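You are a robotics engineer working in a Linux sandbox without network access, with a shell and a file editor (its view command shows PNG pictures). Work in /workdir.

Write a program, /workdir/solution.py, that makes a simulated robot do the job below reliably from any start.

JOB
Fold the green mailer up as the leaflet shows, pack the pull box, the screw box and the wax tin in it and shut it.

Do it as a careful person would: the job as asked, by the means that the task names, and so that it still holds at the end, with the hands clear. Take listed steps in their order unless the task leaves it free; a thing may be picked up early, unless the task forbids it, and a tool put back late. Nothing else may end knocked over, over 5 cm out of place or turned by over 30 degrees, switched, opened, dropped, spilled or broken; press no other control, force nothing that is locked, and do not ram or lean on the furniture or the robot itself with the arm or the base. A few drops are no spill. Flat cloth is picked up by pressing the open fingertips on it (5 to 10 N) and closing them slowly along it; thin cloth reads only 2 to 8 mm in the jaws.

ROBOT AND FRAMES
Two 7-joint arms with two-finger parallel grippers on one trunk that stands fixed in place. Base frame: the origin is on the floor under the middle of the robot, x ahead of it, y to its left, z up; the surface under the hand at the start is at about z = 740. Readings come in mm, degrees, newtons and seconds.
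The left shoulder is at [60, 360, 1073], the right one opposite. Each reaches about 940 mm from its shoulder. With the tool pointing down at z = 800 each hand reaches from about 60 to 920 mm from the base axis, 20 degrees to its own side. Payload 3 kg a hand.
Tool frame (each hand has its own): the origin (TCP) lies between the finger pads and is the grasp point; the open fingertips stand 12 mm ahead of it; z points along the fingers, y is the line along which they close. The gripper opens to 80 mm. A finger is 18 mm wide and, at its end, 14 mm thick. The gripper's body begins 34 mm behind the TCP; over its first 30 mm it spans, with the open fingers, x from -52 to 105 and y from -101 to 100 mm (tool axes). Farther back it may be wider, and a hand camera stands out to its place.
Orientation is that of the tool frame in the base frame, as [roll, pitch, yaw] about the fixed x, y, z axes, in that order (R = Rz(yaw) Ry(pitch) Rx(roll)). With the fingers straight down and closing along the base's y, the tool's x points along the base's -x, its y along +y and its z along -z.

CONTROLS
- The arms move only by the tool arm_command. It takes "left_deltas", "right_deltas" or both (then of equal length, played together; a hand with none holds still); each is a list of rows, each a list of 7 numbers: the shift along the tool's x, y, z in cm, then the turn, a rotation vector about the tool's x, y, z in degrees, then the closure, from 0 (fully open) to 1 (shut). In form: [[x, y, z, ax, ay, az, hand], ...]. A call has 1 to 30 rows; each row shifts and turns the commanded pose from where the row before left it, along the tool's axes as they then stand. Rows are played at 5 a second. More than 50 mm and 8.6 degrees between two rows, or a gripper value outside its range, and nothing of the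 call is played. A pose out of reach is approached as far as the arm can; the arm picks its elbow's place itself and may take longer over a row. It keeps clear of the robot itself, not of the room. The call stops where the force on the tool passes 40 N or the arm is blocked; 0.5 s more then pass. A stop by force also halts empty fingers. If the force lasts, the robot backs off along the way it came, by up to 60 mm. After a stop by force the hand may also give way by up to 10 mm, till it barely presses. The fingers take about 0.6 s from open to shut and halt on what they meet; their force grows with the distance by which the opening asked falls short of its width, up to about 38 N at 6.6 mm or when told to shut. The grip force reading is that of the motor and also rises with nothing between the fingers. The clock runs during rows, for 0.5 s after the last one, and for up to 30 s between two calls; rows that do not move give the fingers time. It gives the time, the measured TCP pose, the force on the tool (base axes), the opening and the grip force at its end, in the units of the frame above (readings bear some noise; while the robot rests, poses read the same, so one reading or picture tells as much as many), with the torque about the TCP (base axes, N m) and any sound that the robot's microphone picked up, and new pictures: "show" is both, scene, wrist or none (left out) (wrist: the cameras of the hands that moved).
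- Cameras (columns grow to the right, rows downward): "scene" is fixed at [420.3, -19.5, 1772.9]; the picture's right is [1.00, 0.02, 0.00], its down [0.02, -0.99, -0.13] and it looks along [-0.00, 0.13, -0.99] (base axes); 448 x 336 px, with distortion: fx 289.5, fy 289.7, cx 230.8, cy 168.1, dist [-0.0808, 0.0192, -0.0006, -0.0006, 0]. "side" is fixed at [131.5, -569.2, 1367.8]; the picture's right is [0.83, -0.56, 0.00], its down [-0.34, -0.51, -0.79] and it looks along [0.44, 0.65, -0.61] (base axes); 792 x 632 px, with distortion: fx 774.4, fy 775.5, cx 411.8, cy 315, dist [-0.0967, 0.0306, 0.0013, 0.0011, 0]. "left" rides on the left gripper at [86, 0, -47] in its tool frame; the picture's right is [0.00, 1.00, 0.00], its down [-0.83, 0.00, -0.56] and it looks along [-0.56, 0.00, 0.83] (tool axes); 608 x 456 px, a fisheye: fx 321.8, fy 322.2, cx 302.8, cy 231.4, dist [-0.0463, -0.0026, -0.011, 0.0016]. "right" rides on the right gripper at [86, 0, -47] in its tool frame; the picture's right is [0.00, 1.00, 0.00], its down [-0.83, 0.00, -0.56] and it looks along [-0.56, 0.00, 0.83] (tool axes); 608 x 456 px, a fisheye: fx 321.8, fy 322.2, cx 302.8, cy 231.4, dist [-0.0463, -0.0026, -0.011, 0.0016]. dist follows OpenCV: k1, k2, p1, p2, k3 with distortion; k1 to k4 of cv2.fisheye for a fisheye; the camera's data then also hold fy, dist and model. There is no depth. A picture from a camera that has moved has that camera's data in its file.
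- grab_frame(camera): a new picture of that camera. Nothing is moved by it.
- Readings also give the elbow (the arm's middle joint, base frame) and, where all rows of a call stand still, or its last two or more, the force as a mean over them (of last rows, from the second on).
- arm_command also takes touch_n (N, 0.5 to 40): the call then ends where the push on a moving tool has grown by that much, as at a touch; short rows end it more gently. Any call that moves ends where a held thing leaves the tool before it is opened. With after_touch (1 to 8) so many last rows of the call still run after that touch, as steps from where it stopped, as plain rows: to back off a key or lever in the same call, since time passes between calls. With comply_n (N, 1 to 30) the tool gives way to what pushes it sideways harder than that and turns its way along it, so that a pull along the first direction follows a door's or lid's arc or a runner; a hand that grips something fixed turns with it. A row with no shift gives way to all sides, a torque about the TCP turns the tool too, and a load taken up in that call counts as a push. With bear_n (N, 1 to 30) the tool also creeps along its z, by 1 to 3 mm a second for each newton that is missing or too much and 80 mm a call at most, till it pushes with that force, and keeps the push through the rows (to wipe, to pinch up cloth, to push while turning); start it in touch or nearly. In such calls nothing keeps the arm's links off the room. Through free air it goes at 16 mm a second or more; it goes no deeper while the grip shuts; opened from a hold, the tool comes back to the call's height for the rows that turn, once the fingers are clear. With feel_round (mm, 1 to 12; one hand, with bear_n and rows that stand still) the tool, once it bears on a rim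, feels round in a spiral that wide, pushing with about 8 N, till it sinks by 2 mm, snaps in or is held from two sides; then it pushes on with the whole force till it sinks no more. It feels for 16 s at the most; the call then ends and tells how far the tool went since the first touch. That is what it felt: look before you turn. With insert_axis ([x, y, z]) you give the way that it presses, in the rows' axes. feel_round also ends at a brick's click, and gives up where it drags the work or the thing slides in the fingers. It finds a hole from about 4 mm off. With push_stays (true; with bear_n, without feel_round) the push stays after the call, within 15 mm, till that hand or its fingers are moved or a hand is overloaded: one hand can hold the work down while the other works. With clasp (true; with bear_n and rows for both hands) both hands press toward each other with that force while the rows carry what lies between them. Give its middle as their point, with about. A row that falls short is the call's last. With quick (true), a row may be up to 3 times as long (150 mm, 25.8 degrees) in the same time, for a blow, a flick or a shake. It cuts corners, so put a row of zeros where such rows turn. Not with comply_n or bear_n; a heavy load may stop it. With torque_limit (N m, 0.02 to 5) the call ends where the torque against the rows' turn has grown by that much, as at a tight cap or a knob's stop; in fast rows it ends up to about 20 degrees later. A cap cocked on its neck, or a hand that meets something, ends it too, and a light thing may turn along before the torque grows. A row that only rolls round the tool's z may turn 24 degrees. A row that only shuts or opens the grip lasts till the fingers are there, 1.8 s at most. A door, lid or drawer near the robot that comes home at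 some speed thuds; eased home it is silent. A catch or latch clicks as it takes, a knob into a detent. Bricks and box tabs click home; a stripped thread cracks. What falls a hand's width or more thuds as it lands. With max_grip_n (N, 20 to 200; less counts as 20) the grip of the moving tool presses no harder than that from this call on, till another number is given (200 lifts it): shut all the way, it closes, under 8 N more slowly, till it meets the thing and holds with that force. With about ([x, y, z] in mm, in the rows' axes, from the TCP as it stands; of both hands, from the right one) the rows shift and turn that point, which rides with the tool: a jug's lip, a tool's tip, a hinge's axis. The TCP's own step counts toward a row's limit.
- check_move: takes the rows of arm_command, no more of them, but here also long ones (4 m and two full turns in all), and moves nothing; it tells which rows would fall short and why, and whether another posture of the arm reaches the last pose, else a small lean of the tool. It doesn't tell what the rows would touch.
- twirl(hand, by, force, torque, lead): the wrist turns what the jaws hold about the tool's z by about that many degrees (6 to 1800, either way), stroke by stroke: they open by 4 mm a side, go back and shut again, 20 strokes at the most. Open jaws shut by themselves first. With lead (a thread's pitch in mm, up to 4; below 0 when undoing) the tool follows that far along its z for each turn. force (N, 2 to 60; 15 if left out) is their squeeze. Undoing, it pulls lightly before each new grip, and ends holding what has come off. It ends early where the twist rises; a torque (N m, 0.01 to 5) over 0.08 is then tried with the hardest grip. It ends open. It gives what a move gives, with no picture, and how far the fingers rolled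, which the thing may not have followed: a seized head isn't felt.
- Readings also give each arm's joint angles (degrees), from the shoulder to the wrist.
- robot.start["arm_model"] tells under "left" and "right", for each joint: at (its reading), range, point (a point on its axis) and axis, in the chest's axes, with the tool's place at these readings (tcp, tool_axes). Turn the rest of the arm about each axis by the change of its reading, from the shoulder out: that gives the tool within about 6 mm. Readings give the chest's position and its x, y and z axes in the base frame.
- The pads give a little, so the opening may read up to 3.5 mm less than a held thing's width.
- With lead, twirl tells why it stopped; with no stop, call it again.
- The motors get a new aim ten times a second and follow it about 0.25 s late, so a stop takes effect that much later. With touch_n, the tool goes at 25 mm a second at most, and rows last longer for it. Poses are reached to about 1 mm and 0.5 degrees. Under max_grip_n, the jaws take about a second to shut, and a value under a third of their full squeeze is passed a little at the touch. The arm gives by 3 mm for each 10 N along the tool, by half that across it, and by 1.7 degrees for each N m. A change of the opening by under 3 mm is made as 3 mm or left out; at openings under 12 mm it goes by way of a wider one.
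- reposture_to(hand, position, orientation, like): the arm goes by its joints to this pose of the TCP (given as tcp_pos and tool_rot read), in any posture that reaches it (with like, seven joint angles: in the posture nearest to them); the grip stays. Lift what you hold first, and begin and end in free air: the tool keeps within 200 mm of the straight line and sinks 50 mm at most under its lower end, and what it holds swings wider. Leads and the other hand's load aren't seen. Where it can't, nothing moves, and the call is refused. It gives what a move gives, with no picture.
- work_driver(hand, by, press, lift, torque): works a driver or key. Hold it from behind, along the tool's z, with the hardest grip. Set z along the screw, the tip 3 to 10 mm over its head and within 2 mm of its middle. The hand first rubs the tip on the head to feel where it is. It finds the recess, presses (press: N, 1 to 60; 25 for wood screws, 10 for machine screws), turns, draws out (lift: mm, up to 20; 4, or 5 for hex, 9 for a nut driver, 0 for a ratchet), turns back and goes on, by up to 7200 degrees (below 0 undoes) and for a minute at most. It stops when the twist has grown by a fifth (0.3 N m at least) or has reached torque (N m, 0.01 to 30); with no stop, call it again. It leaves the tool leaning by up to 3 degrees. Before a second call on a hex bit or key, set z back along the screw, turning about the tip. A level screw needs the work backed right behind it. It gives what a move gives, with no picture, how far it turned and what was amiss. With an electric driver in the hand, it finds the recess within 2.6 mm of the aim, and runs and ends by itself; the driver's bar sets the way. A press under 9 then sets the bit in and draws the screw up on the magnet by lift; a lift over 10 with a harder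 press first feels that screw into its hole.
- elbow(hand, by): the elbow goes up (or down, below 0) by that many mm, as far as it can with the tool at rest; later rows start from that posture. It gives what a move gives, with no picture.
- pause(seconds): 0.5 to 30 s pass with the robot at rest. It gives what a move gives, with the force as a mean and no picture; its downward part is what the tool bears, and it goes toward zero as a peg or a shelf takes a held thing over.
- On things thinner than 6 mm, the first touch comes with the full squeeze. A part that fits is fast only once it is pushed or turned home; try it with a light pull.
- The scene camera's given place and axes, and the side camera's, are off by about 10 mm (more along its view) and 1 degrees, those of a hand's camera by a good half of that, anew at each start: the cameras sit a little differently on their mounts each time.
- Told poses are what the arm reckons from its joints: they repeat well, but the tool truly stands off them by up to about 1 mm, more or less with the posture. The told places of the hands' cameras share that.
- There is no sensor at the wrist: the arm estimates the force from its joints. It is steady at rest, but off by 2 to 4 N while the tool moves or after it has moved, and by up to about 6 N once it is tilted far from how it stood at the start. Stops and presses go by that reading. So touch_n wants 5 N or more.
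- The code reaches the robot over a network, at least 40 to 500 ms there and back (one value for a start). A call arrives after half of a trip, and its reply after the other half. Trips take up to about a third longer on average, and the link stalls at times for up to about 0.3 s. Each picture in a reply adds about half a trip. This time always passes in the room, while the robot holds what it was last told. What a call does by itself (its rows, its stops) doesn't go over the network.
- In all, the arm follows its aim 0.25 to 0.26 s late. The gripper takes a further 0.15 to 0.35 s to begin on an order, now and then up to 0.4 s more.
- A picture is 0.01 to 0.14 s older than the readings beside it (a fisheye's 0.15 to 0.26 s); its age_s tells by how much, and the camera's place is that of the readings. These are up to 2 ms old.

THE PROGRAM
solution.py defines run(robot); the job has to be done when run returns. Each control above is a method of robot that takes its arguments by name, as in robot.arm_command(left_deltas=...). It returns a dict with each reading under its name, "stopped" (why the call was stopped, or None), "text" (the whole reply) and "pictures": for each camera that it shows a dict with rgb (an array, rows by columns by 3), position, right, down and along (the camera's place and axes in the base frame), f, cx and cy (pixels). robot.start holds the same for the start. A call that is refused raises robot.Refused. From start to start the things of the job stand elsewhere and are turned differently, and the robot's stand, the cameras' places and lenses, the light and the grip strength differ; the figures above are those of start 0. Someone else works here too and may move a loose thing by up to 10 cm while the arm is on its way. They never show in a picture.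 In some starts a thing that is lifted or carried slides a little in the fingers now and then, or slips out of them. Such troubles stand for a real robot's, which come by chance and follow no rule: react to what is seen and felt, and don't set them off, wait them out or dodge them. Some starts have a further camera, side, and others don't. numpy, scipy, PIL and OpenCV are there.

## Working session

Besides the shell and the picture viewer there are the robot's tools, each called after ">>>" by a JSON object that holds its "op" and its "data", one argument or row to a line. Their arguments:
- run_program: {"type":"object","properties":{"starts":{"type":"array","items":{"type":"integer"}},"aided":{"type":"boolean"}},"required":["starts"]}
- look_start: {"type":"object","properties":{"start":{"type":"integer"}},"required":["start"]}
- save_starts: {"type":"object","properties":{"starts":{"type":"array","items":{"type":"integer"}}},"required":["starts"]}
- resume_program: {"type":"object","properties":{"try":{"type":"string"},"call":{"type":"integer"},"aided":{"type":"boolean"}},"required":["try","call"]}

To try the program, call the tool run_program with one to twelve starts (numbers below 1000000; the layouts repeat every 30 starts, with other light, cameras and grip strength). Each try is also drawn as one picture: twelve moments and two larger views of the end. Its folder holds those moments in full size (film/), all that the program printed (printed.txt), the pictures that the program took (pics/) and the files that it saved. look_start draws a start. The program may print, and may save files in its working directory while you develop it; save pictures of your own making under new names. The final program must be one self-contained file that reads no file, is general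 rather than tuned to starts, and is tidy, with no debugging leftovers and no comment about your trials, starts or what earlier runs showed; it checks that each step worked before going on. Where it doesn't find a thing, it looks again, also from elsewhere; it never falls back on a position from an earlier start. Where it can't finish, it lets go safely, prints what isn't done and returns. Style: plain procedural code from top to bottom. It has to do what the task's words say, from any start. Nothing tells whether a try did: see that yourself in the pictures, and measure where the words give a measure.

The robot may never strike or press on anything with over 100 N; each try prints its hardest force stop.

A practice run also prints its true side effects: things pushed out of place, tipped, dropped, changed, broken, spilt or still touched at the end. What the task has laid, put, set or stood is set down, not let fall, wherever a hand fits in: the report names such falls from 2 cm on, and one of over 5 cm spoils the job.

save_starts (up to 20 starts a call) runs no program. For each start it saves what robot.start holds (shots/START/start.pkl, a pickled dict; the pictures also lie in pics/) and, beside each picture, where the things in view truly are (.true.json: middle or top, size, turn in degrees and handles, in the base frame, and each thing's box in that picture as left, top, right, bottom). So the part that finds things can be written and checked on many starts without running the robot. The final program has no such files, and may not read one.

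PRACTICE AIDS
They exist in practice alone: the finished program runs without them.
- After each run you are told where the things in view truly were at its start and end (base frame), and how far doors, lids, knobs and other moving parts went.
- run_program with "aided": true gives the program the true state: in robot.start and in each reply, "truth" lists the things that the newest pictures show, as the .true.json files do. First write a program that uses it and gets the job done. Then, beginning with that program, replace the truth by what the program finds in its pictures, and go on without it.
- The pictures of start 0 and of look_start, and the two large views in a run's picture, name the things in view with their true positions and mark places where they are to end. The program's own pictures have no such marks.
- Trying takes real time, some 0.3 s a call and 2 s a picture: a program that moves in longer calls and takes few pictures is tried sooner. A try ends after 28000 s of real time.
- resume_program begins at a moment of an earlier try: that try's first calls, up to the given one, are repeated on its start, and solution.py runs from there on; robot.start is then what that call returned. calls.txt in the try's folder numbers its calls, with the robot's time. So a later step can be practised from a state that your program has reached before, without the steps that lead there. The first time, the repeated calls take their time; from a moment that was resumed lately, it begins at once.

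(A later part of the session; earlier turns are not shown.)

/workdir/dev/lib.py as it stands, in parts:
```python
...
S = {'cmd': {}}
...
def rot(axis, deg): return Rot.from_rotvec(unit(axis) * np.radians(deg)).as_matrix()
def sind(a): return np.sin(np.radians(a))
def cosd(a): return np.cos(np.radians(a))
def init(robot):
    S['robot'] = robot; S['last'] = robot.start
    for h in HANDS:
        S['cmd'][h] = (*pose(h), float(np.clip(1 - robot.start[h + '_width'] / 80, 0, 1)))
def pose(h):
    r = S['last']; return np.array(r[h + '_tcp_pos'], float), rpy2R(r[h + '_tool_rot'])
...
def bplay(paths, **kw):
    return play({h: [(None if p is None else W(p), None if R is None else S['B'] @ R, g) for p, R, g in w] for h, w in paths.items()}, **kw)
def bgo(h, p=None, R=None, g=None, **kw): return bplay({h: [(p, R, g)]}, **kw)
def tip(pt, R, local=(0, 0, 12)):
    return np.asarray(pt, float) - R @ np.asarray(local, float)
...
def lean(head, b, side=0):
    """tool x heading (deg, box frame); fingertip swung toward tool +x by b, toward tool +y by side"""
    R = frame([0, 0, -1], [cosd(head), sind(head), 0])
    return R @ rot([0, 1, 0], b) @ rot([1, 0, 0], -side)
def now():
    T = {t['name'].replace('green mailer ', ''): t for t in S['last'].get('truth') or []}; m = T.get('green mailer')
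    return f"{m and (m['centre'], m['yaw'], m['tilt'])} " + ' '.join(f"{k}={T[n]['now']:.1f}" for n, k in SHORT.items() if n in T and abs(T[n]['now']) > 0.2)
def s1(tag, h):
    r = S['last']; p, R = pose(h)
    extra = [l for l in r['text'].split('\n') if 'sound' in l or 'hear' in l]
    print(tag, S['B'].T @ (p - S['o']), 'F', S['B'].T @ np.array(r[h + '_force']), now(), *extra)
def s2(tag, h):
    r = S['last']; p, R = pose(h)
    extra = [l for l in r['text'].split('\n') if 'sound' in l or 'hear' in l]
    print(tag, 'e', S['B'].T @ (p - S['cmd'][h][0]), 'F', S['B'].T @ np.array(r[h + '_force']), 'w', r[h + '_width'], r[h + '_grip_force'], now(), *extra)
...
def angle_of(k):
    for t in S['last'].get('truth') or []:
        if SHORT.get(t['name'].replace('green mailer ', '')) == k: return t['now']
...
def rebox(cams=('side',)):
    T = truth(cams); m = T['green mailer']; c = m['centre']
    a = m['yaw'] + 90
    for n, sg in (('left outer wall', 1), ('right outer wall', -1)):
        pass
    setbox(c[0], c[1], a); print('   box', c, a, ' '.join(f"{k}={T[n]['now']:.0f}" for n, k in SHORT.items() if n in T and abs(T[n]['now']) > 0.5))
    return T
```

```bash
cd /workdir; ls; ls dev runs; cat dev/lib.py; echo ------; sed -n '/^def run/,$p' solution.py
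```

```text
dev
pics
runs
shots
solution.py
start0
view
dev:
cam.py
crop.py
lib.py
lib0.py

runs:
003_start2
004_start2
005_start2
006_start2
007_start2
008_start2
009_start2
010_start2
011_start2
012_start2
013_start2
014_start2
015_start2
import numpy as np, cv2, json, pickle
from scipy.spatial.transform import Rotation as Rot
np.set_printoptions(precision=1, suppress=True, linewidth=200)
S = {'cmd': {}}
HANDS = ('left', 'right')
def rpy2R(r): return Rot.from_euler('xyz', r, degrees=True).as_matrix()
def unit(v):
    v = np.asarray(v, float); return v / np.linalg.norm(v)
def frame(z, x):
    z = unit(z); x = np.asarray(x, float); x = unit(x - z * (x @ z))
    return np.column_stack([x, np.cross(z, x), z])
def rot(axis, deg): return Rot.from_rotvec(unit(axis) * np.radians(deg)).as_matrix()
def sind(a): return np.sin(np.radians(a))
def cosd(a): return np.cos(np.radians(a))
def init(robot):
    S['robot'] = robot; S['last'] = robot.start
    for h in HANDS:
        S['cmd'][h] = (*pose(h), float(np.clip(1 - robot.start[h + '_width'] / 80, 0, 1)))
def pose(h):
    r = S['last']; return np.array(r[h + '_tcp_pos'], float), rpy2R(r[h + '_tool_rot'])
def sync(h): S['cmd'][h] = (*pose(h), S['cmd'][h][2])
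def play(paths, step=30, astep=7, **kw):
    """paths: {hand: [(p,R,g),...]} base frame, equal lengths"""
    rows = {h: [] for h in paths}
    cur = {h: S['cmd'][h] for h in paths}
    for k in range(len(next(iter(paths.values())))):
        n = 1; seg = {}
        for h in paths:
            p0, R0, g0 = cur[h]; p, R, g = paths[h][k]
            p = p0 if p is None else np.asarray(p, float); R = R0 if R is None else R; g = g0 if g is None else g
            rv = Rot.from_matrix(R0.T @ R).as_rotvec()
            n = int(max(n, np.ceil(np.linalg.norm(p - p0) / step), np.ceil(np.degrees(np.linalg.norm(rv)) / astep)))
            seg[h] = (p - p0, rv, R0, g); cur[h] = (p, R, g)
        for h, (d, rv, Rc, g) in seg.items():
            for i in range(n):
                rows[h].append([float(v) for v in (*(Rc.T @ d / n / 10), *np.degrees(rv / n), g)])
                Rc = Rc @ Rot.from_rotvec(rv / n).as_matrix()
    N = len(next(iter(rows.values())))
    for i in range(0, N, 30):
        r = S['last'] = S['robot'].arm_command(**{h + '_deltas': rows[h][i:i + 30] for h in rows}, **kw)
        if r['stopped']: break
    for h in paths: S['cmd'][h] = cur[h]
    if r['stopped'] or 'bear_n' in kw or 'comply_n' in kw:
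        if r['stopped']: print('  stopped:', r['stopped'])
        for h in paths: sync(h)
    return r
def go(h, p=None, R=None, g=None, **kw): return play({h: [(p, R, g)]}, **kw)
def wait(t=0.5):
    S['last'] = S['robot'].pause(seconds=t); return S['last']
# box frame
def truth(cams=('side',)):
    T = {}
    for c in cams:
        r = S['robot'].grab_frame(camera=c)
        for t in r.get('truth') or []: T[t['name'].replace('green mailer ', '')] = t
    return T
def setbox(x, y, a):
    S['o'] = np.array([x, y, 740.]); S['B'] = rot([0, 0, 1], a)
def W(p): return S['o'] + S['B'] @ np.asarray(p, float)
def bplay(paths, **kw):
    return play({h: [(None if p is None else W(p), None if R is None else S['B'] @ R, g) for p, R, g in w] for h, w in paths.items()}, **kw)
def bgo(h, p=None, R=None, g=None, **kw): return bplay({h: [(p, R, g)]}, **kw)
def tip(pt, R, local=(0, 0, 12)):
    return np.asarray(pt, float) - R @ np.asarray(local, float)
def st(tag, hands=HANDS):
    r = S['last']; s = f"{tag} t={r['time_s']}"
    for h in hands:
        p, R = pose(h)
        s += f" | {h[0]} {S['B'].T @ (p - S['o'])} e{S['B'].T @ (p - S['cmd'][h][0])} F{S['B'].T @ np.array(r[h + '_force'])}"
    extra = [l for l in r['text'].split('\n') if 'sound' in l or 'hear' in l]
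    print(s, *extra)
SHORT = {'front wall': 'FW', 'back wall': 'BW', 'lid': 'LID', 'tuck flap': 'TF'}
for s_ in ('left', 'right'):
    for n_, k_ in (('front ear', 'fe'), ('back ear', 'be'), ('outer wall', 'ow'), ('wall top', 'wt'), ('inner wall', 'iw'), ('lid wing', 'wg')):
        SHORT[f'{s_} {n_}'] = s_[0].upper() + k_
def ang(tag='', cams=('side',)):
    T = truth(cams); m = T.get('green mailer')
    print('   ', tag, m and (m['centre'], m['yaw'], m['tilt']), ' '.join(f"{k}={T[n]['now']:.0f}" for n, k in SHORT.items() if n in T and abs(T[n]['now']) > 0.5))
    return T
def lean(head, b, side=0):
    """tool x heading (deg, box frame); fingertip swung toward tool +x by b, toward tool +y by side"""
    R = frame([0, 0, -1], [cosd(head), sind(head), 0])
    return R @ rot([0, 1, 0], b) @ rot([1, 0, 0], -side)
def now():
    T = {t['name'].replace('green mailer ', ''): t for t in S['last'].get('truth') or []}; m = T.get('green mailer')
    return f"{m and (m['centre'], m['yaw'], m['tilt'])} " + ' '.join(f"{k}={T[n]['now']:.1f}" for n, k in SHORT.items() if n in T and abs(T[n]['now']) > 0.2)
def s1(tag, h):
    r = S['last']; p, R = pose(h)
    extra = [l for l in r['text'].split('\n') if 'sound' in l or 'hear' in l]
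    print(tag, S['B'].T @ (p - S['o']), 'F', S['B'].T @ np.array(r[h + '_force']), now(), *extra)
def s2(tag, h):
    r = S['last']; p, R = pose(h)
    extra = [l for l in r['text'].split('\n') if 'sound' in l or 'hear' in l]
    print(tag, 'e', S['B'].T @ (p - S['cmd'][h][0]), 'F', S['B'].T @ np.array(r[h + '_force']), 'w', r[h + '_width'], r[h + '_grip_force'], now(), *extra)
UP = np.array([0, 0, 1.])
def angle_of(k):
    for t in S['last'].get('truth') or []:
        if SHORT.get(t['name'].replace('green mailer ', '')) == k: return t['now']
def pinch_lift(h, edge, out, cam, L, depth=7, tmax=32, w0=76, sq=5.5, verbose=True):
    """edge: xy of the free edge; out: outward unit; cam: +1/-1 side of the camera; L: panel length"""
    out = np.array([*out, 0.]); edge = np.array([*edge, 0.]); ax = np.cross(out, UP)   # turning about ax raises the outer end
    R0 = frame(-UP, cam * ax); s = np.sign(R0[:, 1] @ out)
    R = rot(ax, -3.0) @ R0; A = (0, s * w0 / 2, 12)
    bgo(h, tip(edge + 10 * out + 120 * UP, R, A), R, 1 - w0 / 80)
    bgo(h, tip(edge + 10 * out + 10 * UP, R, A))
    bplay({h: [(tip(edge + 10 * out + .4 * UP, R, A), R, None), (tip(edge - 2 * out + .4 * UP, R, A), R, None)]}, step=3)
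    Bp = edge - (2 + w0 + 14) * out
    def at(t, d, wc):
        # distance from B's outer edge to the panel's edge
        c = w0 + 14 - L; t0 = max(t, 0) + 1.5
        D = c * cosd(t0) + np.sqrt(L * L - (c * sind(t0))**2)
        R = rot(ax, t) @ R0
        return tip(Bp + (3 - d) * UP, R, (0, -s * (D - 14) / 2 - s * 14, 12)), R, 1 - wc / 80
    def width(t):
        c = w0 + 14 - L; t0 = max(t, 0) + 1.5
        return c * cosd(t0) + np.sqrt(L * L - (c * sind(t0))**2) - 14
    bplay({h: [at(-1.8, 0, w0), at(-0.3, depth, w0)]}, step=1.5); s2('press', h)
    wc = w0 - sq
    bgo(h, *at(-0.3, depth, wc)); wait(); s2('close', h)
    for t in range(4, tmax + 1, 4):
        if width(t) - sq < wc - 2: wc -= 3.2
        bgo(h, *at(t, depth + min(3, t / 2), wc), astep=2)
        if verbose: s2(f't{t}', h)
        if S['last'][h + '_grip_force'] < 1: break
    p, R, g = S['cmd'][h]; go(h, p + [0, 0, 8], step=2); go(h, p + [0, 0, 12], None, max(0, g - .15)); go(h, p + [0, 0, 100]); wait(1); s2('open', h)
def ratchet(h, edge, out, cam, L, depth=7, w0=70):
    out = np.array([*out, 0.]); edge = np.array([*edge, 0.]); ax = np.cross(out, UP)
    R0 = frame(-UP, cam * ax); s = np.sign(R0[:, 1] @ out)
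    R = rot(ax, -3.0) @ R0; A = (0, s * w0 / 2, 12)
    bgo(h, tip(edge + 10 * out + 120 * UP, R, A), R, 1 - w0 / 80)
    bgo(h, tip(edge + 10 * out + 10 * UP, R, A))
    bplay({h: [(tip(edge + 10 * out + .4 * UP, R, A), R, None), (tip(edge - 2 * out + .4 * UP, R, A), R, None)]}, step=3)
    Bp = edge - (2 + w0 + 14) * out
    def at(t, d, w, wc):
        R = rot(ax, t) @ R0
        return tip(Bp + (3 - d) * UP, R, (0, -s * w / 2 - s * 14, 12)), R, 1 - wc / 80
    bplay({h: [at(-1.8, 0, w0, w0), at(-0.3, depth, w0, w0)]}, step=1.5)
    wc = w0 - 7
    bgo(h, *at(1, depth, w0 - 1, wc)) if 0 else bgo(h, *at(-.3, depth, w0 - 1, wc))
    wait(); s2('close', h)
    w = S['last'][h + '_width']
    bplay({h: [at(4, depth + 2, w, wc), at(15, depth + 2, w - 1, wc)]}, astep=2); s2('t15', h)
    bgo(h, *at(7, depth + 1, w, wc), astep=3); s2('t7', h)
    bgo(h, *at(7, depth, w + 6, w + 6)); s2('opened', h)
    bgo(h, *at(-0.3, depth, w + 6, w + 6), astep=3); s2('down', h)
    wc -= 2
    bgo(h, *at(-0.3, depth, w, wc)); wait(); s2('close', h)
    bplay({h: [at(4, depth + 2, w, wc), at(14, depth + 2, w - 1, wc), at(20, depth + 2, w - 2, wc - 3.2), at(27, depth + 2, w - 4, wc - 3.2)]}, astep=2); s2('t27', h)
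    bgo(h, *at(20, depth, w - 2, wc), astep=3); s2('t20', h)
    bgo(h, *at(18, -3, w + 8, w + 8), step=3); s2('opened', h)
    p, R, g = S['cmd'][h]; go(h, p + [0, 0, 120]); s2('up', h)
def rebox(cams=('side',)):
    T = truth(cams); m = T['green mailer']; c = m['centre']
    a = m['yaw'] + 90
    for n, sg in (('left outer wall', 1), ('right outer wall', -1)):
        pass
    setbox(c[0], c[1], a); print('   box', c, a, ' '.join(f"{k}={T[n]['now']:.0f}" for n, k in SHORT.items() if n in T and abs(T[n]['now']) > 0.5))
    return T
------
def run(robot):
    init(robot); rebox()
    ratchet('right', [-114.5, -35], [-1, 0], -1, 58)
    bgo('right', [-130, -150, 200], lean(180, -30), 1.0)
    rebox()
    a0 = angle_of('FW')
    if a0 < 15: return
    RL = lean(180, 42)
    bgo('left', tip([5, 25, 120], RL), RL, 0.0)
    bgo('left', tip([5, 25, 15], RL))
    bgo('left', tip([5, 25, 3], RL), step=2); s1('hold', 'left')
    RR = lean(180, -30); E = (-9, 0, 12); V = -30
    def at(a, r=48): return tip([-56.5 - r * cosd(a) - 1.5 * sind(a), V, 1.5 + r * sind(a) - 1.5 * cosd(a)], RR, E), RR, None
    bgo('right', tip([-130, V, 60], RR, E)); bgo('right', tip([-130, V, 13], RR, E)); bgo('right', *at(15), step=10)
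    prev = 15
    for amax in (50, 70, 90, 100, 105, 110):
        bplay({'right': [at(a) for a in range(prev + 5, amax + 1, 5)]}, step=10); s2(f'fold {amax}', 'right')
        prev = amax - 35
        bplay({'right': [at(a) for a in range(amax, prev - 1, -5)]}, step=10); s2('  back', 'right')
    wait(10); s2('  later', 'right'); ang()
```

View /workdir/start0/pics/000_side.png

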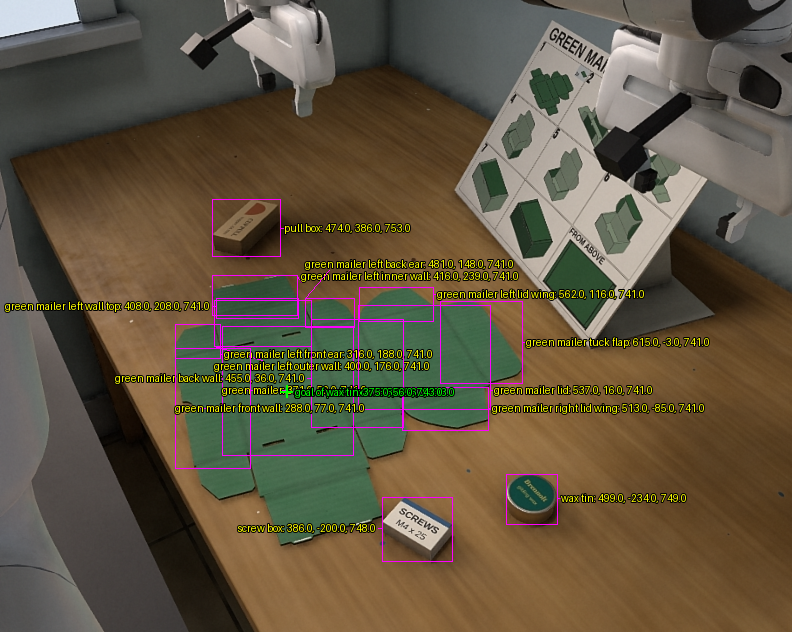

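```bash
cd /workdir; cat > /tmp/run.py <<'EOF'
def run(robot):
    init(robot); rebox()
    RL = lean(180, 42); T = (-9, 0, 12)
    RR = rot([0, 1, 0], -2.5) @ lean(270, 0); w0 = 76; V = -30
    s = np.sign(RR[:, 1] @ [-1, 0, 0]); A = (0, s * w0 / 2, 12)
    print(RR[:, 2], s)
    bplay({'left': [(tip([20, 15, 120], RL, T), RL, 0.0), (tip([20, 15, 10], RL, T), RL, 0.0)],
           'right': [(tip([-124, V, 150], RR, A), RR, 1 - w0 / 80), (tip([-124, V, 10], RR, A), RR, None)]})
    bgo('left', tip([20, 15, -4], RL, T), step=2); s1('hold', 'left')
    def at(a, i, dz=0, R=RR): return tip([-56.5 - (58 - i) * cosd(a), V, .6 + 58 * sind(a) + dz], R, A), R, None
    bplay({'right': [at(0, -6, .7)]}, step=2); s2('near', 'right')
    bplay({'right': [at(0, 6, .7)]}, step=2); s2('push', 'right')
    bplay({'right': [at(0, 6, -4)]}, step=1.5); s2('press', 'right')
    for a in (0, 4, 8, 12, 16, 20, 24):
        bplay({'right': [at(a, 6, 1)]}, step=1.5); s2(f'a{a}', 'right')
    bplay({'right': [at(16, 4), at(12, -6)]}, step=2); s2('off', 'right')
    a = angle_of('FW')
    if a < 3: return
    bplay({'right': [at(0, -6, 1), at(0, 5, 1)]}, step=2); s2('again', 'right')
    for b in (5, 10, 20, 30, 40, 50):
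        p, R, g = at(a + b, 5, -58 * sind(a) + 1)
        bplay({'right': [(p, R, g)]}, step=3); s2(f'b{b}', 'right')
    bgo('right', p + [-30, 0, -5], step=4); s2('off', 'right')
EOF
cat dev/lib.py /tmp/run.py > solution.py
```

```text
(no output)
```

>>> {"op": "run_program", "data": {
  "starts": [2],
  "aided": true
}}

```text
start 2: the program ran to its end; ended at 24 s after 14 calls; force stops 0; side effects: mailer is still touched; picture: runs/016_start2/film.png
truly, at the start (base frame, mm): green mailer middle [380.0, 88.0, 741.0], turned -95.0 degrees; pull box middle [494.0, 335.0, 753.0], turned -100.0 degrees; green mailer inside top [384.0, 88.0, 743.0], turned -95.0 degrees; screw box middle [386.0, -291.0, 748.0], turned -98.0 degrees; wax tin middle [480.0, -307.0, 749.0], turned -96.0 degrees; green mailer left lid wing middle [560.0, 176.0, 741.0], turned to 0.0 degrees (shut 90.0, open 0.0); green mailer left back ear middle [474.0, 195.0, 741.0], turned to 0.0 degrees (shut 90.0, open 0.0); green mailer left inner wall middle [396.0, 276.0, 741.0], turned to 0.0 degrees (shut 90.0, open 0.0); green mailer left wall top middle [394.0, 244.0, 741.0], turned to 0.0 degrees (shut 90.0, open 0.0); green mailer left outer wall middle [391.0, 211.0, 741.0], turned to -0.0 degrees (shut 90.0, open 0.0); green mailer lid middle [550.0, 73.0, 741.0], turned to -0.0 degrees (shut 90.0, open 0.0); green mailer back wall middle [466.0, 81.0, 741.0], turned to -0.0 degrees (shut 90.0, open 0.0); green mailer tuck flap middle [630.0, 66.0, 741.0], turned to -0.0 degrees (shut 90.0, open 0.0); green mailer left front ear middle [306.0, 210.0, 741.0], turned to -0.0 degrees (shut 90.0, open 0.0); green mailer right lid wing middle [541.0, -30.0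, 741.0], turned to 0.0 degrees (shut 90.0, open 0.0); mailer leaflet middle [824.0, 32.0, 873.0], turned -97.0 degrees
truly, at the end (base frame, mm): green mailer middle [383.0, 87.0, 741.0], turned -95.0 degrees; pull box middle [494.0, 335.0, 753.0], turned -100.0 degrees; green mailer inside top [387.0, 87.0, 743.0], turned -95.0 degrees; screw box middle [386.0, -291.0, 748.0], turned -98.0 degrees; wax tin middle [480.0, -307.0, 749.0], turned -96.0 degrees; green mailer front wall middle [297.0, 94.0, 741.0], turned to 0.0 degrees (shut 90.0, open 0.0); green mailer back wall middle [469.0, 80.0, 741.0], turned to 0.0 degrees (shut 90.0, open 0.0); green mailer right front ear middle [289.0, -20.0, 742.0], turned to 0.0 degrees (shut 90.0, open 0.0); green mailer left outer wall middle [393.0, 210.0, 742.0], turned to 0.4 degrees (shut 90.0, open 0.0); green mailer left back ear middle [476.0, 195.0, 742.0], turned to 0.0 degrees (shut 90.0, open 0.0); green mailer right outer wall middle [373.0, -35.0, 742.0], turned to 0.1 degrees (shut 90.0, open 0.0); green mailer left wall top middle [395.0, 243.0, 742.0], turned to -0.0 degrees (shut 90.0, open 0.0); green mailer right back ear middle [458.0, -34.0, 742.0], turned to 0.0 degrees (shut 90.0, open 0.0); green mailer left front ear middle [308.0, 209.0, 742.0], turned to 0.0 degrees (shut 90.0, open 0.0); green mailer lid middle [553.0, 74.0, 742.0], turned to -0.0 degrees (shut 90.0, open 0.0); green mailer right wall top middle [370.0, -68.0, 742.0], turned to -0.0 degrees (shut 90.0, open 0.0)
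truly, parts that move: green mailer left lid wing turns from 90 (shut) to 0 (open) degrees: 0 at the start, 0 to 0 on the way, 0 at the end; green mailer left back ear turns from 90 (shut) to 0 (open) degrees: 0 at the start, 0 to 0 on the way, 0 at the end; green mailer left inner wall turns from 90 (shut) to 0 (open) degrees: 0 at the start, 0 to 0 on the way, 0 at the end; green mailer left wall top turns from 90 (shut) to 0 (open) degrees: 0 at the start, 0 to 0 on the way, -0 at the end; green mailer left outer wall turns from 90 (shut) to 0 (open) degrees: -0 at the start, -0 to 0.4 on the way, 0.4 at the end; green mailer lid turns from 90 (shut) to 0 (open) degrees: -0 at the start, -0 to -0 on the way, -0 at the end; green mailer back wall turns from 90 (shut) to 0 (open) degrees: -0 at the start, -0 to -0 on the way, 0 at the end; green mailer tuck flap turns from 90 (shut) to 0 (open) degrees: -0 at the start, -0 to -0 on the way, -0 at the end
   box [380.0, 88.0, 741.0] -5.0 
[ 0.  0. -1.] 1.0
hold [21.7 15.1 17.8] F [-4.6  3.9 22.3] ([380.0, 88.0, 741.0], -95.0, 0) 
near e [-0.4  0.6 -0. ] F [ 1.2 -0.1  0.9] w 76.0 0.1 ([380.0, 88.0, 741.0], -95.0, 0) 
push e [-3.5 -0.2  0.4] F [-7.3 -1.3  0. ] w 77.1 3.2 ([382.0, 88.0, 741.0], -95.0, 0) Low=0.4
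press e [-3.6 -0.   3.6] F [-8.5 -2.7 10. ] w 77.0 3.3 ([382.0, 88.0, 741.0], -95.0, 0) Low=0.4
a0 e [-3.4 -0.2 -1.2] F [-6.7 -1.4 -1.8] w 77.0 3.1 ([382.0, 88.0, 741.0], -95.0, 0) Low=0.4
a4 e [-3.3  0.  -1.6] F [-5.7 -0.6 -3.2] w 76.9 2.8 ([382.0, 88.0, 741.0], -95.0, 0) FW=3.4 Low=0.4
a8 e [-3.2 -0.2 -1.9] F [-6.   0.7 -2.4] w 76.9 2.6 ([383.0, 87.0, 741.0], -95.0, 0) FW=7.2 Low=0.4
a12 e [-3.1 -0.6 -2.1] F [-6.  -0.9 -1.3] w 76.9 3.0 ([383.0, 87.0, 741.0], -95.0, 0) FW=10.7 Low=0.4
a16 e [-0.   0.1 -0.7] F [ 0.4 -0.6 -1.8] w 76.0 0.0 ([383.0, 87.0, 741.0], -95.0, 0) Low=0.4
a20 e [-0.2 -0.2 -0.6] F [ 1.3 -0.3 -2.4] w 76.0 0.1 ([383.0, 87.0, 741.0], -95.0, 0) Low=0.4
a24 e [-0.6  0.4  0.1] F [ 2.8 -0.4 -0.8] w 76.0 0.0 ([383.0, 87.0, 741.0], -95.0, 0) Low=0.4
off e [-0.7  0.  -0.6] F [-0.6 -0.2 -0.1] w 76.0 0.0 ([383.0, 87.0, 741.0], -95.0, 0) Low=0.4
```

```bash
cd /workdir; cat > /tmp/run.py <<'EOF'
def s3(tag, h):
    r = S['last']; p, R = pose(h); o = 'left' if h == 'right' else 'right'
    print(tag, 'e', S['B'].T @ (p - S['cmd'][h][0]), 'gf', r[h + '_grip_force'], 'Fh', S['B'].T @ np.array(r[o + '_force']), now())
def run(robot):
  init(robot)
  for I in (9, 11, 13):
    rebox()
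    RL = lean(180, 42); T = (-9, 0, 12)
    RR = rot([0, 1, 0], -2.5) @ lean(270, 0); w0 = 76; V = -30
    s = np.sign(RR[:, 1] @ [-1, 0, 0]); A = (0, s * w0 / 2, 12)
    bplay({'left': [(tip([20, 0, 120], RL, T), RL, 0.0), (tip([20, 0, 10], RL, T), RL, 0.0)],
           'right': [(tip([-124, V, 150], RR, A), RR, 1 - w0 / 80), (tip([-124, V, 10], RR, A), RR, None)]})
    bgo('left', tip([20, 0, -4], RL, T), step=2)
    def at(a, i, dz=0, R=RR): return tip([-56.5 - (58 - i) * cosd(a), V, .6 + 58 * sind(a) + dz], R, A), R, None
    bplay({'right': [at(0, -6, .7), at(0, I, .7)]}, step=2); s3('push', 'right')
    bplay({'right': [at(0, I, -5)]}, step=1.5); s3('press', 'right')
    for a in (6, 12, 15, 18, 21, 24):
        bplay({'right': [at(a, I, 1)]}, step=1.5); s3(f'a{a}', 'right')
        if S['last']['right_grip_force'] < .5: break
    bplay({'right': [at(a - 8, I - 2), at(a - 12, -6)]}, step=2); s3('off', 'right')
    a = angle_of('FW') or 0
    if a < 3:
        bgo('left', tip([20, 0, 30], RL, T), step=3); continue
    bplay({'right': [at(0, -6, 1), at(0, 8, 1)]}, step=2); s3('again', 'right')
    for b in (5, 10, 20, 30, 40, 50):
        p, R, g = at(a + b, 8, -58 * sind(a) + 1)
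        bplay({'right': [(p, R, g)]}, step=3); s3(f'b{b}', 'right')
    bgo('right', p + [-30, 0, -5], step=4); s3('off', 'right')
    break
EOF
cat dev/lib.py /tmp/run.py > solution.py
```

```text
(no output)
```

>>> {"op": "run_program", "data": {
  "starts": [2],
  "aided": true
}}

```text
start 2: the program ran to its end; ended at 60 s after 26 calls; force stops 1, the hardest at 40 N; side effects: none; picture: runs/017_start2/film.png
truly, at the start (base frame, mm): green mailer middle [380.0, 88.0, 741.0], turned -95.0 degrees; pull box middle [494.0, 335.0, 753.0], turned -100.0 degrees; green mailer inside top [384.0, 88.0, 743.0], turned -95.0 degrees; screw box middle [386.0, -291.0, 748.0], turned -98.0 degrees; wax tin middle [480.0, -307.0, 749.0], turned -96.0 degrees; green mailer left lid wing middle [560.0, 176.0, 741.0], turned to 0.0 degrees (shut 90.0, open 0.0); green mailer left back ear middle [474.0, 195.0, 741.0], turned to 0.0 degrees (shut 90.0, open 0.0); green mailer left inner wall middle [396.0, 276.0, 741.0], turned to 0.0 degrees (shut 90.0, open 0.0); green mailer left wall top middle [394.0, 244.0, 741.0], turned to 0.0 degrees (shut 90.0, open 0.0); green mailer left outer wall middle [391.0, 211.0, 741.0], turned to -0.0 degrees (shut 90.0, open 0.0); green mailer lid middle [550.0, 73.0, 741.0], turned to -0.0 degrees (shut 90.0, open 0.0); green mailer back wall middle [466.0, 81.0, 741.0], turned to -0.0 degrees (shut 90.0, open 0.0); green mailer tuck flap middle [630.0, 66.0, 741.0], turned to -0.0 degrees (shut 90.0, open 0.0); green mailer left front ear middle [306.0, 210.0, 741.0], turned to -0.0 degrees (shut 90.0, open 0.0); green mailer right lid wing middle [541.0, -30.0, 741.0], turned to 0.0 degrees (shut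 90.0, open 0.0); mailer leaflet middle [824.0, 32.0, 873.0], turned -97.0 degrees
truly, at the end (base frame, mm): green mailer middle [393.0, 89.0, 742.0], turned -89.0 degrees; pull box middle [494.0, 335.0, 753.0], turned -100.0 degrees; green mailer inside top [397.0, 89.0, 743.0], turned -89.0 degrees; screw box middle [386.0, -291.0, 748.0], turned -98.0 degrees; wax tin middle [480.0, -307.0, 749.0], turned -96.0 degrees; green mailer front wall middle [307.0, 88.0, 742.0], turned to 0.0 degrees (shut 90.0, open 0.0); green mailer back wall middle [479.0, 90.0, 742.0], turned to 0.0 degrees (shut 90.0, open 0.0); green mailer right front ear middle [310.0, -26.0, 742.0], turned to 0.0 degrees (shut 90.0, open 0.0); green mailer right outer wall middle [394.0, -34.0, 742.0], turned to 0.0 degrees (shut 90.0, open 0.0); green mailer left outer wall middle [392.0, 212.0, 742.0], turned to 0.0 degrees (shut 90.0, open 0.0); green mailer left back ear middle [477.0, 205.0, 742.0], turned to 0.0 degrees (shut 90.0, open 0.0); green mailer left front ear middle [307.0, 203.0, 742.0], turned to 0.0 degrees (shut 90.0, open 0.0); green mailer right back ear middle [479.0, -25.0, 742.0], turned to 0.0 degrees (shut 90.0, open 0.0); green mailer right wall top middle [395.0, -67.0, 742.0], turned to -0.0 degrees (shut 90.0, open 0.0); green mailer lid middle [564.0, 91.0, 742.0], turned to -0.0 degrees (shut 90.0, open 0.0); green mailer left wall top middle [392.0, 245.0, 742.0], turned to -0.0 degrees (shut 90.0, open 0.0)
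truly, parts that move: green mailer left lid wing turns from 90 (shut) to 0 (open) degrees: 0 at the start, 0 to 0 on the way, 0 at the end; green mailer left back ear turns from 90 (shut) to 0 (open) degrees: 0 at the start, 0 to 0 on the way, 0 at the end; green mailer left inner wall turns from 90 (shut) to 0 (open) degrees: 0 at the start, 0 to 0 on the way, 0 at the end; green mailer left wall top turns from 90 (shut) to 0 (open) degrees: 0 at the start, 0 to 0 on the way, -0 at the end; green mailer left outer wall turns from 90 (shut) to 0 (open) degrees: -0 at the start, -0 to -0 on the way, 0 at the end; green mailer lid turns from 90 (shut) to 0 (open) degrees: -0 at the start, -0 to -0 on the way, -0 at the end; green mailer back wall turns from 90 (shut) to 0 (open) degrees: -0 at the start, -0 to -0 on the way, 0 at the end; green mailer tuck flap turns from 90 (shut) to 0 (open) degrees: -0 at the start, -0 to -0 on the way, -0 at the end
   box [380.0, 88.0, 741.0] -5.0 
push e [-5.8 -2.3  1.1] gf 2.7 Fh [ 3.4 13.  19.3] ([383.0, 88.0, 741.0], -94.0, 0) 
press e [-5.7 -1.3  6. ] gf 1.4 Fh [ 4.1 13.6 19.6] ([384.0, 88.0, 741.0], -94.0, 0) 
a6 e [-5.  -3.6 -4.3] gf 1.5 Fh [ 4.9 13.2 20.6] ([384.0, 88.0, 741.0], -94.0, 0) 
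a12 e [-3.2 -3.  -4.2] gf 0.1 Fh [ 4.3 15.2 21.6] ([384.0, 88.0, 741.0], -94.0, 0) 
off e [ 1.1 -2.3  1.2] gf 0.1 Fh [-0.2 14.  22.2] ([384.0, 88.0, 741.0], -94.0, 0) 
   box [382.0, 88.0, 742.0] -4.0 
push e [-6.5 -2.   0.9] gf 2.4 Fh [ 5.1 14.2 20.3] ([387.0, 89.0, 741.0], -93.0, 0) 
press e [-6.  -1.7  5.8] gf 2.6 Fh [ 6.  14.2 19.8] ([387.0, 89.0, 741.0], -93.0, 0) 
a6 e [-5.2 -3.8 -4.8] gf 1.3 Fh [ 6.5 13.3 20.7] ([388.0, 88.0, 741.0], -92.0, 0) 
a12 e [-3.1 -3.8 -4.6] gf 0.0 Fh [ 5.6 13.6 20.5] ([388.0, 88.0, 741.0], -92.0, 0) 
off e [ 1.5 -2.1  0.5] gf 0.2 Fh [ 1.3 14.2 19.1] ([388.0, 88.0, 741.0], -92.0, 0) 
   box [385.0, 88.0, 742.0] -2.0 
push e [-7.3 -2.2  0.4] gf 4.1 Fh [ 8.3 13.5 18.9] ([390.0, 89.0, 741.0], -90.0, 0) 
press e [-7.  -2.   5.5] gf 3.8 Fh [ 7.4 14.1 18.8] ([390.0, 89.0, 741.0], -90.0, 0) 
  stopped: stopped in row 1 (right hand): the force on the tool passed its limit at 40 N (the readings are from after the stop) (hand on the other arm); the commanded pose is now the measured one
a6 e [0. 0. 0.] gf 0.0 Fh [0.7 1.6 3.2] ([391.0, 88.0, 741.0], -90.0, 0) 
off e [ 9.3 -1.3  5.8] gf 0.1 Fh [-0.3  7.3  3.2] ([393.0, 89.0, 741.0], -89.0, 0)
```

```bash
cd /workdir; cat > dev/geo.py <<'EOF'
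"""Offline clearance checker and kinematic mock robot."""
import numpy as np, pickle
from scipy.spatial.transform import Rotation as Rot
def rotm(axis, deg): return Rot.from_rotvec(np.asarray(axis, float) * np.radians(deg)).as_matrix()
# name: (parent, hinge point, outward direction, box u0,u1,v0,v1)
PAN = {'base': (None, None, None, (-56.5, 56.5, -93.5, 93.5)),
       'FW': ('base', (-56.5, 0), (-1, 0), (-114.5, -56.5, -90.5, 90.5)),
       'BW': ('base', (56.5, 0), (1, 0), (56.5, 115.5, -90.5, 90.5)),
       'LID': ('BW', (115.5, 0), (1, 0), (115.5, 225, -82, 82)),
       'TF': ('LID', (225, 0), (1, 0), (225, 278, -78, 78))}
for k, s in (('L', 1), ('R', -1)):
    def vv(a, b): return tuple(sorted((s * a, s * b)))
    PAN[k + 'fe'] = ('FW', (0, s * 90), (0, s), (-112, -59, *vv(90, 142)))
    PAN[k + 'be'] = ('BW', (0, s * 90), (0, s), (59, 112, *vv(90, 142)))
    PAN[k + 'wg'] = ('LID', (0, s * 82), (0, s), (130, 215, *vv(82, 132)))
    PAN[k + 'ow'] = ('base', (0, s * 93.5), (0, s), (-58, 58, *vv(93.5, 153)))
    PAN[k + 'wt'] = (k + 'ow', (0, s * 153), (0, s), (-55, 55, *vv(153, 160)))
    PAN[k + 'iw'] = (k + 'wt', (0, s * 160), (0, s), (-53, 53, *vv(160, 216)))
def panels(fold):
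    T = {'base': (np.eye(3), np.zeros(3))}
    for n, (par, h, o, b) in PAN.items():
        if par:
            R = rotm(np.cross([*o, 0], [0, 0, 1]), fold.get(n, 0)); h = np.array([*h, 1.5])
            Rp, tp = T[par]; T[n] = (Rp @ R, Rp @ (h - R @ h) + tp)
    return {n: (R, t, np.array([PAN[n][3][0], PAN[n][3][2], 0.]), np.array([PAN[n][3][1], PAN[n][3][3], 3.])) for n, (R, t) in T.items()}
def handboxes(w):
    B = {'body': ((-21, -101, -100), (21, 101, -35)), 'block': ((-52, -17, -80), (-21, 17, -44)),
         'stalk': ((21, -6, -100), (55, 6, -78)), 'stalk2': ((55, -6, -90), (85, 6, -66)), 'cam': ((76, -14, -84), (113, 14, -48)),
         'flange': ((-33, -33, -115), (33, 33, -90)), 'wrist': ((-46, -46, -260), (46, 46, -115))}
    for n, s in (('+', 1), ('-', -1)):
        for m, (a, b, z0, z1) in (('tip', (0, 14, -6, 12)), ('mid', (2, 20, -14, -6)), ('root', (2, 26, -35, -14))):
            y = sorted((s * (w / 2 + a), s * (w / 2 + b))); B[m + n] = ((-9.5, y[0], z0), (9.5, y[1], z1))
    return {n: (np.array(a, float), np.array(b, float)) for n, (a, b) in B.items()}
def surf(lo, hi, d=7):
    ax = [np.linspace(a, b, max(2, int(np.ceil((b - a) / d)) + 1)) for a, b in zip(lo, hi)]
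    P = np.stack(np.meshgrid(*ax, indexing='ij'), -1).reshape(-1, 3)
    on = (np.isclose(P, lo) | np.isclose(P, hi)).sum(1)
    return P[on >= 2] if np.prod(hi - lo) > 2e5 and 0 else P[on >= 1]
def sdf(P, lo, hi):
    q = np.abs(P - (lo + hi) / 2) - (hi - lo) / 2
    return np.linalg.norm(np.maximum(q, 0), axis=1) + np.minimum(q.max(1), 0)
_c = {}
def pts(lo, hi):
    k = (*np.round(hi - lo, 1),)
    if k not in _c: _c[k] = surf(np.zeros(3), hi - lo, 5 if max(hi - lo) < 60 else 8)
    return _c[k] + lo
def dist(A, B, far=30):
    Ra, ta, la, ha = A; Rb, tb, lb, hb = B
    ca = Ra @ (la + ha) / 2 + ta
    if sdf((Rb.T @ (ca - tb))[None], lb, hb)[0] - np.linalg.norm(ha - la) / 2 > far: return far
    R = Rb.T @ Ra; t = Rb.T @ (ta - tb)
    return min(sdf(pts(la, ha) @ R.T + t, lb, hb).min(), sdf((pts(lb, hb) - t) @ R, la, ha).min())
def hand(p, R, w): return {n: (R, np.asarray(p, float), a, b) for n, (a, b) in handboxes(w).items()}
def clear(hands, fold=None, lim=8, skip=()):
    """hands: {name: (p,R,w)} in the box frame"""
    H = {h: hand(*v) for h, v in hands.items()}; out = {}
    P = panels(fold) if fold is not None else {}
    for h, parts in H.items():
        for n, A in parts.items():
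            z = (pts(A[2], A[3]) @ A[0].T + A[1])[:, 2].min()
            if not n.startswith('tip') and z < lim: out[f'{h[0]}.{n}/table'] = z
            if n.startswith('tip') and z < -.5: out[f'{h[0]}.{n}/table'] = z
            for m, B in P.items():
                if m in skip and n[:3] in ('tip', 'mid', 'roo'): continue
                d = dist(A, B)
                if d < (lim if n[:3] not in ('tip', 'mid', 'roo') else 3): out[f'{h[0]}.{n}/{m}'] = d
    if len(H) == 2:
        a, b = H.values()
        for n, A in a.items():
            for m, B in b.items():
                d = dist(A, B)
                if d < lim + 4: out[f'{n}><{m}'] = d
    return out
def show(tag, out): print(tag, ' '.join(f'{k}={v:.0f}' for k, v in sorted(out.items(), key=lambda kv: kv[1])[:10]))
EOF
cat > /tmp/t.py <<'EOF'
import sys; sys.path.insert(0,'dev')
from lib import *; from geo import *
RL = lean(180, 42); T = (-9, 0, 12)
RR = rot([0, 1, 0], -2.5) @ lean(270, 0); w0 = 76; V = -30
A = (0, w0 / 2, 12)
def at(a, i, dz=0, R=RR): return tip([-56.5 - (58 - i) * cosd(a), V, .6 + 58 * sind(a) + dz], R, A), R, w0
for hv in (15,0):
  for a in (0,12,24,50):
    show((hv,a), clear({'left':(tip([20,hv,3],RL,T),RL,80),'right':at(a,0)},{'FW':a}))
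print(RL, tip([20,0,3],RL,T), tip([20,0,3],RL,(9,0,12)))
EOF
python /tmp/t.py
```

```text
(15, 0) l.tip+/base=-0 l.tip-/base=-0 r.tip+/FW=0 r.tip-/base=1 cam><wrist=6 body><body=7 cam><body=10
(15, 12) l.tip+/base=-0 l.tip-/base=-0 r.tip+/FW=-0 body><body=9 cam><body=10
(15, 24) r.tip+/FW=-0 l.tip+/base=-0 l.tip-/base=-0 cam><body=10
(15, 50) r.tip+/FW=-1 l.tip+/base=-0 l.tip-/base=-0 cam><body=10 cam><flange=12 cam><block=12
(0, 0) cam><body=-5 l.tip+/base=-0 l.tip-/base=-0 r.tip+/FW=0 r.tip-/base=1 stalk2><body=3 cam><wrist=6 body><body=7
(0, 12) cam><body=-5 l.tip+/base=-0 l.tip-/base=-0 r.tip+/FW=-0 stalk2><body=3 body><body=9 stalk><body=12
(0, 24) cam><body=-5 r.tip+/FW=-0 l.tip+/base=-0 l.tip-/base=-0 stalk2><body=3 stalk><body=7
(0, 50) cam><body=-5 r.tip+/FW=-1 l.tip+/base=-0 l.tip-/base=-0 stalk><body=3 stalk2><body=3 cam><root-=11 cam><flange=12 cam><block=12
[[-0.7  0.  -0.7]
 [ 0.   1.   0. ]
 [ 0.7  0.  -0.7]] [21.3 -0.  17.9] [34.7 -0.   5.9]
```

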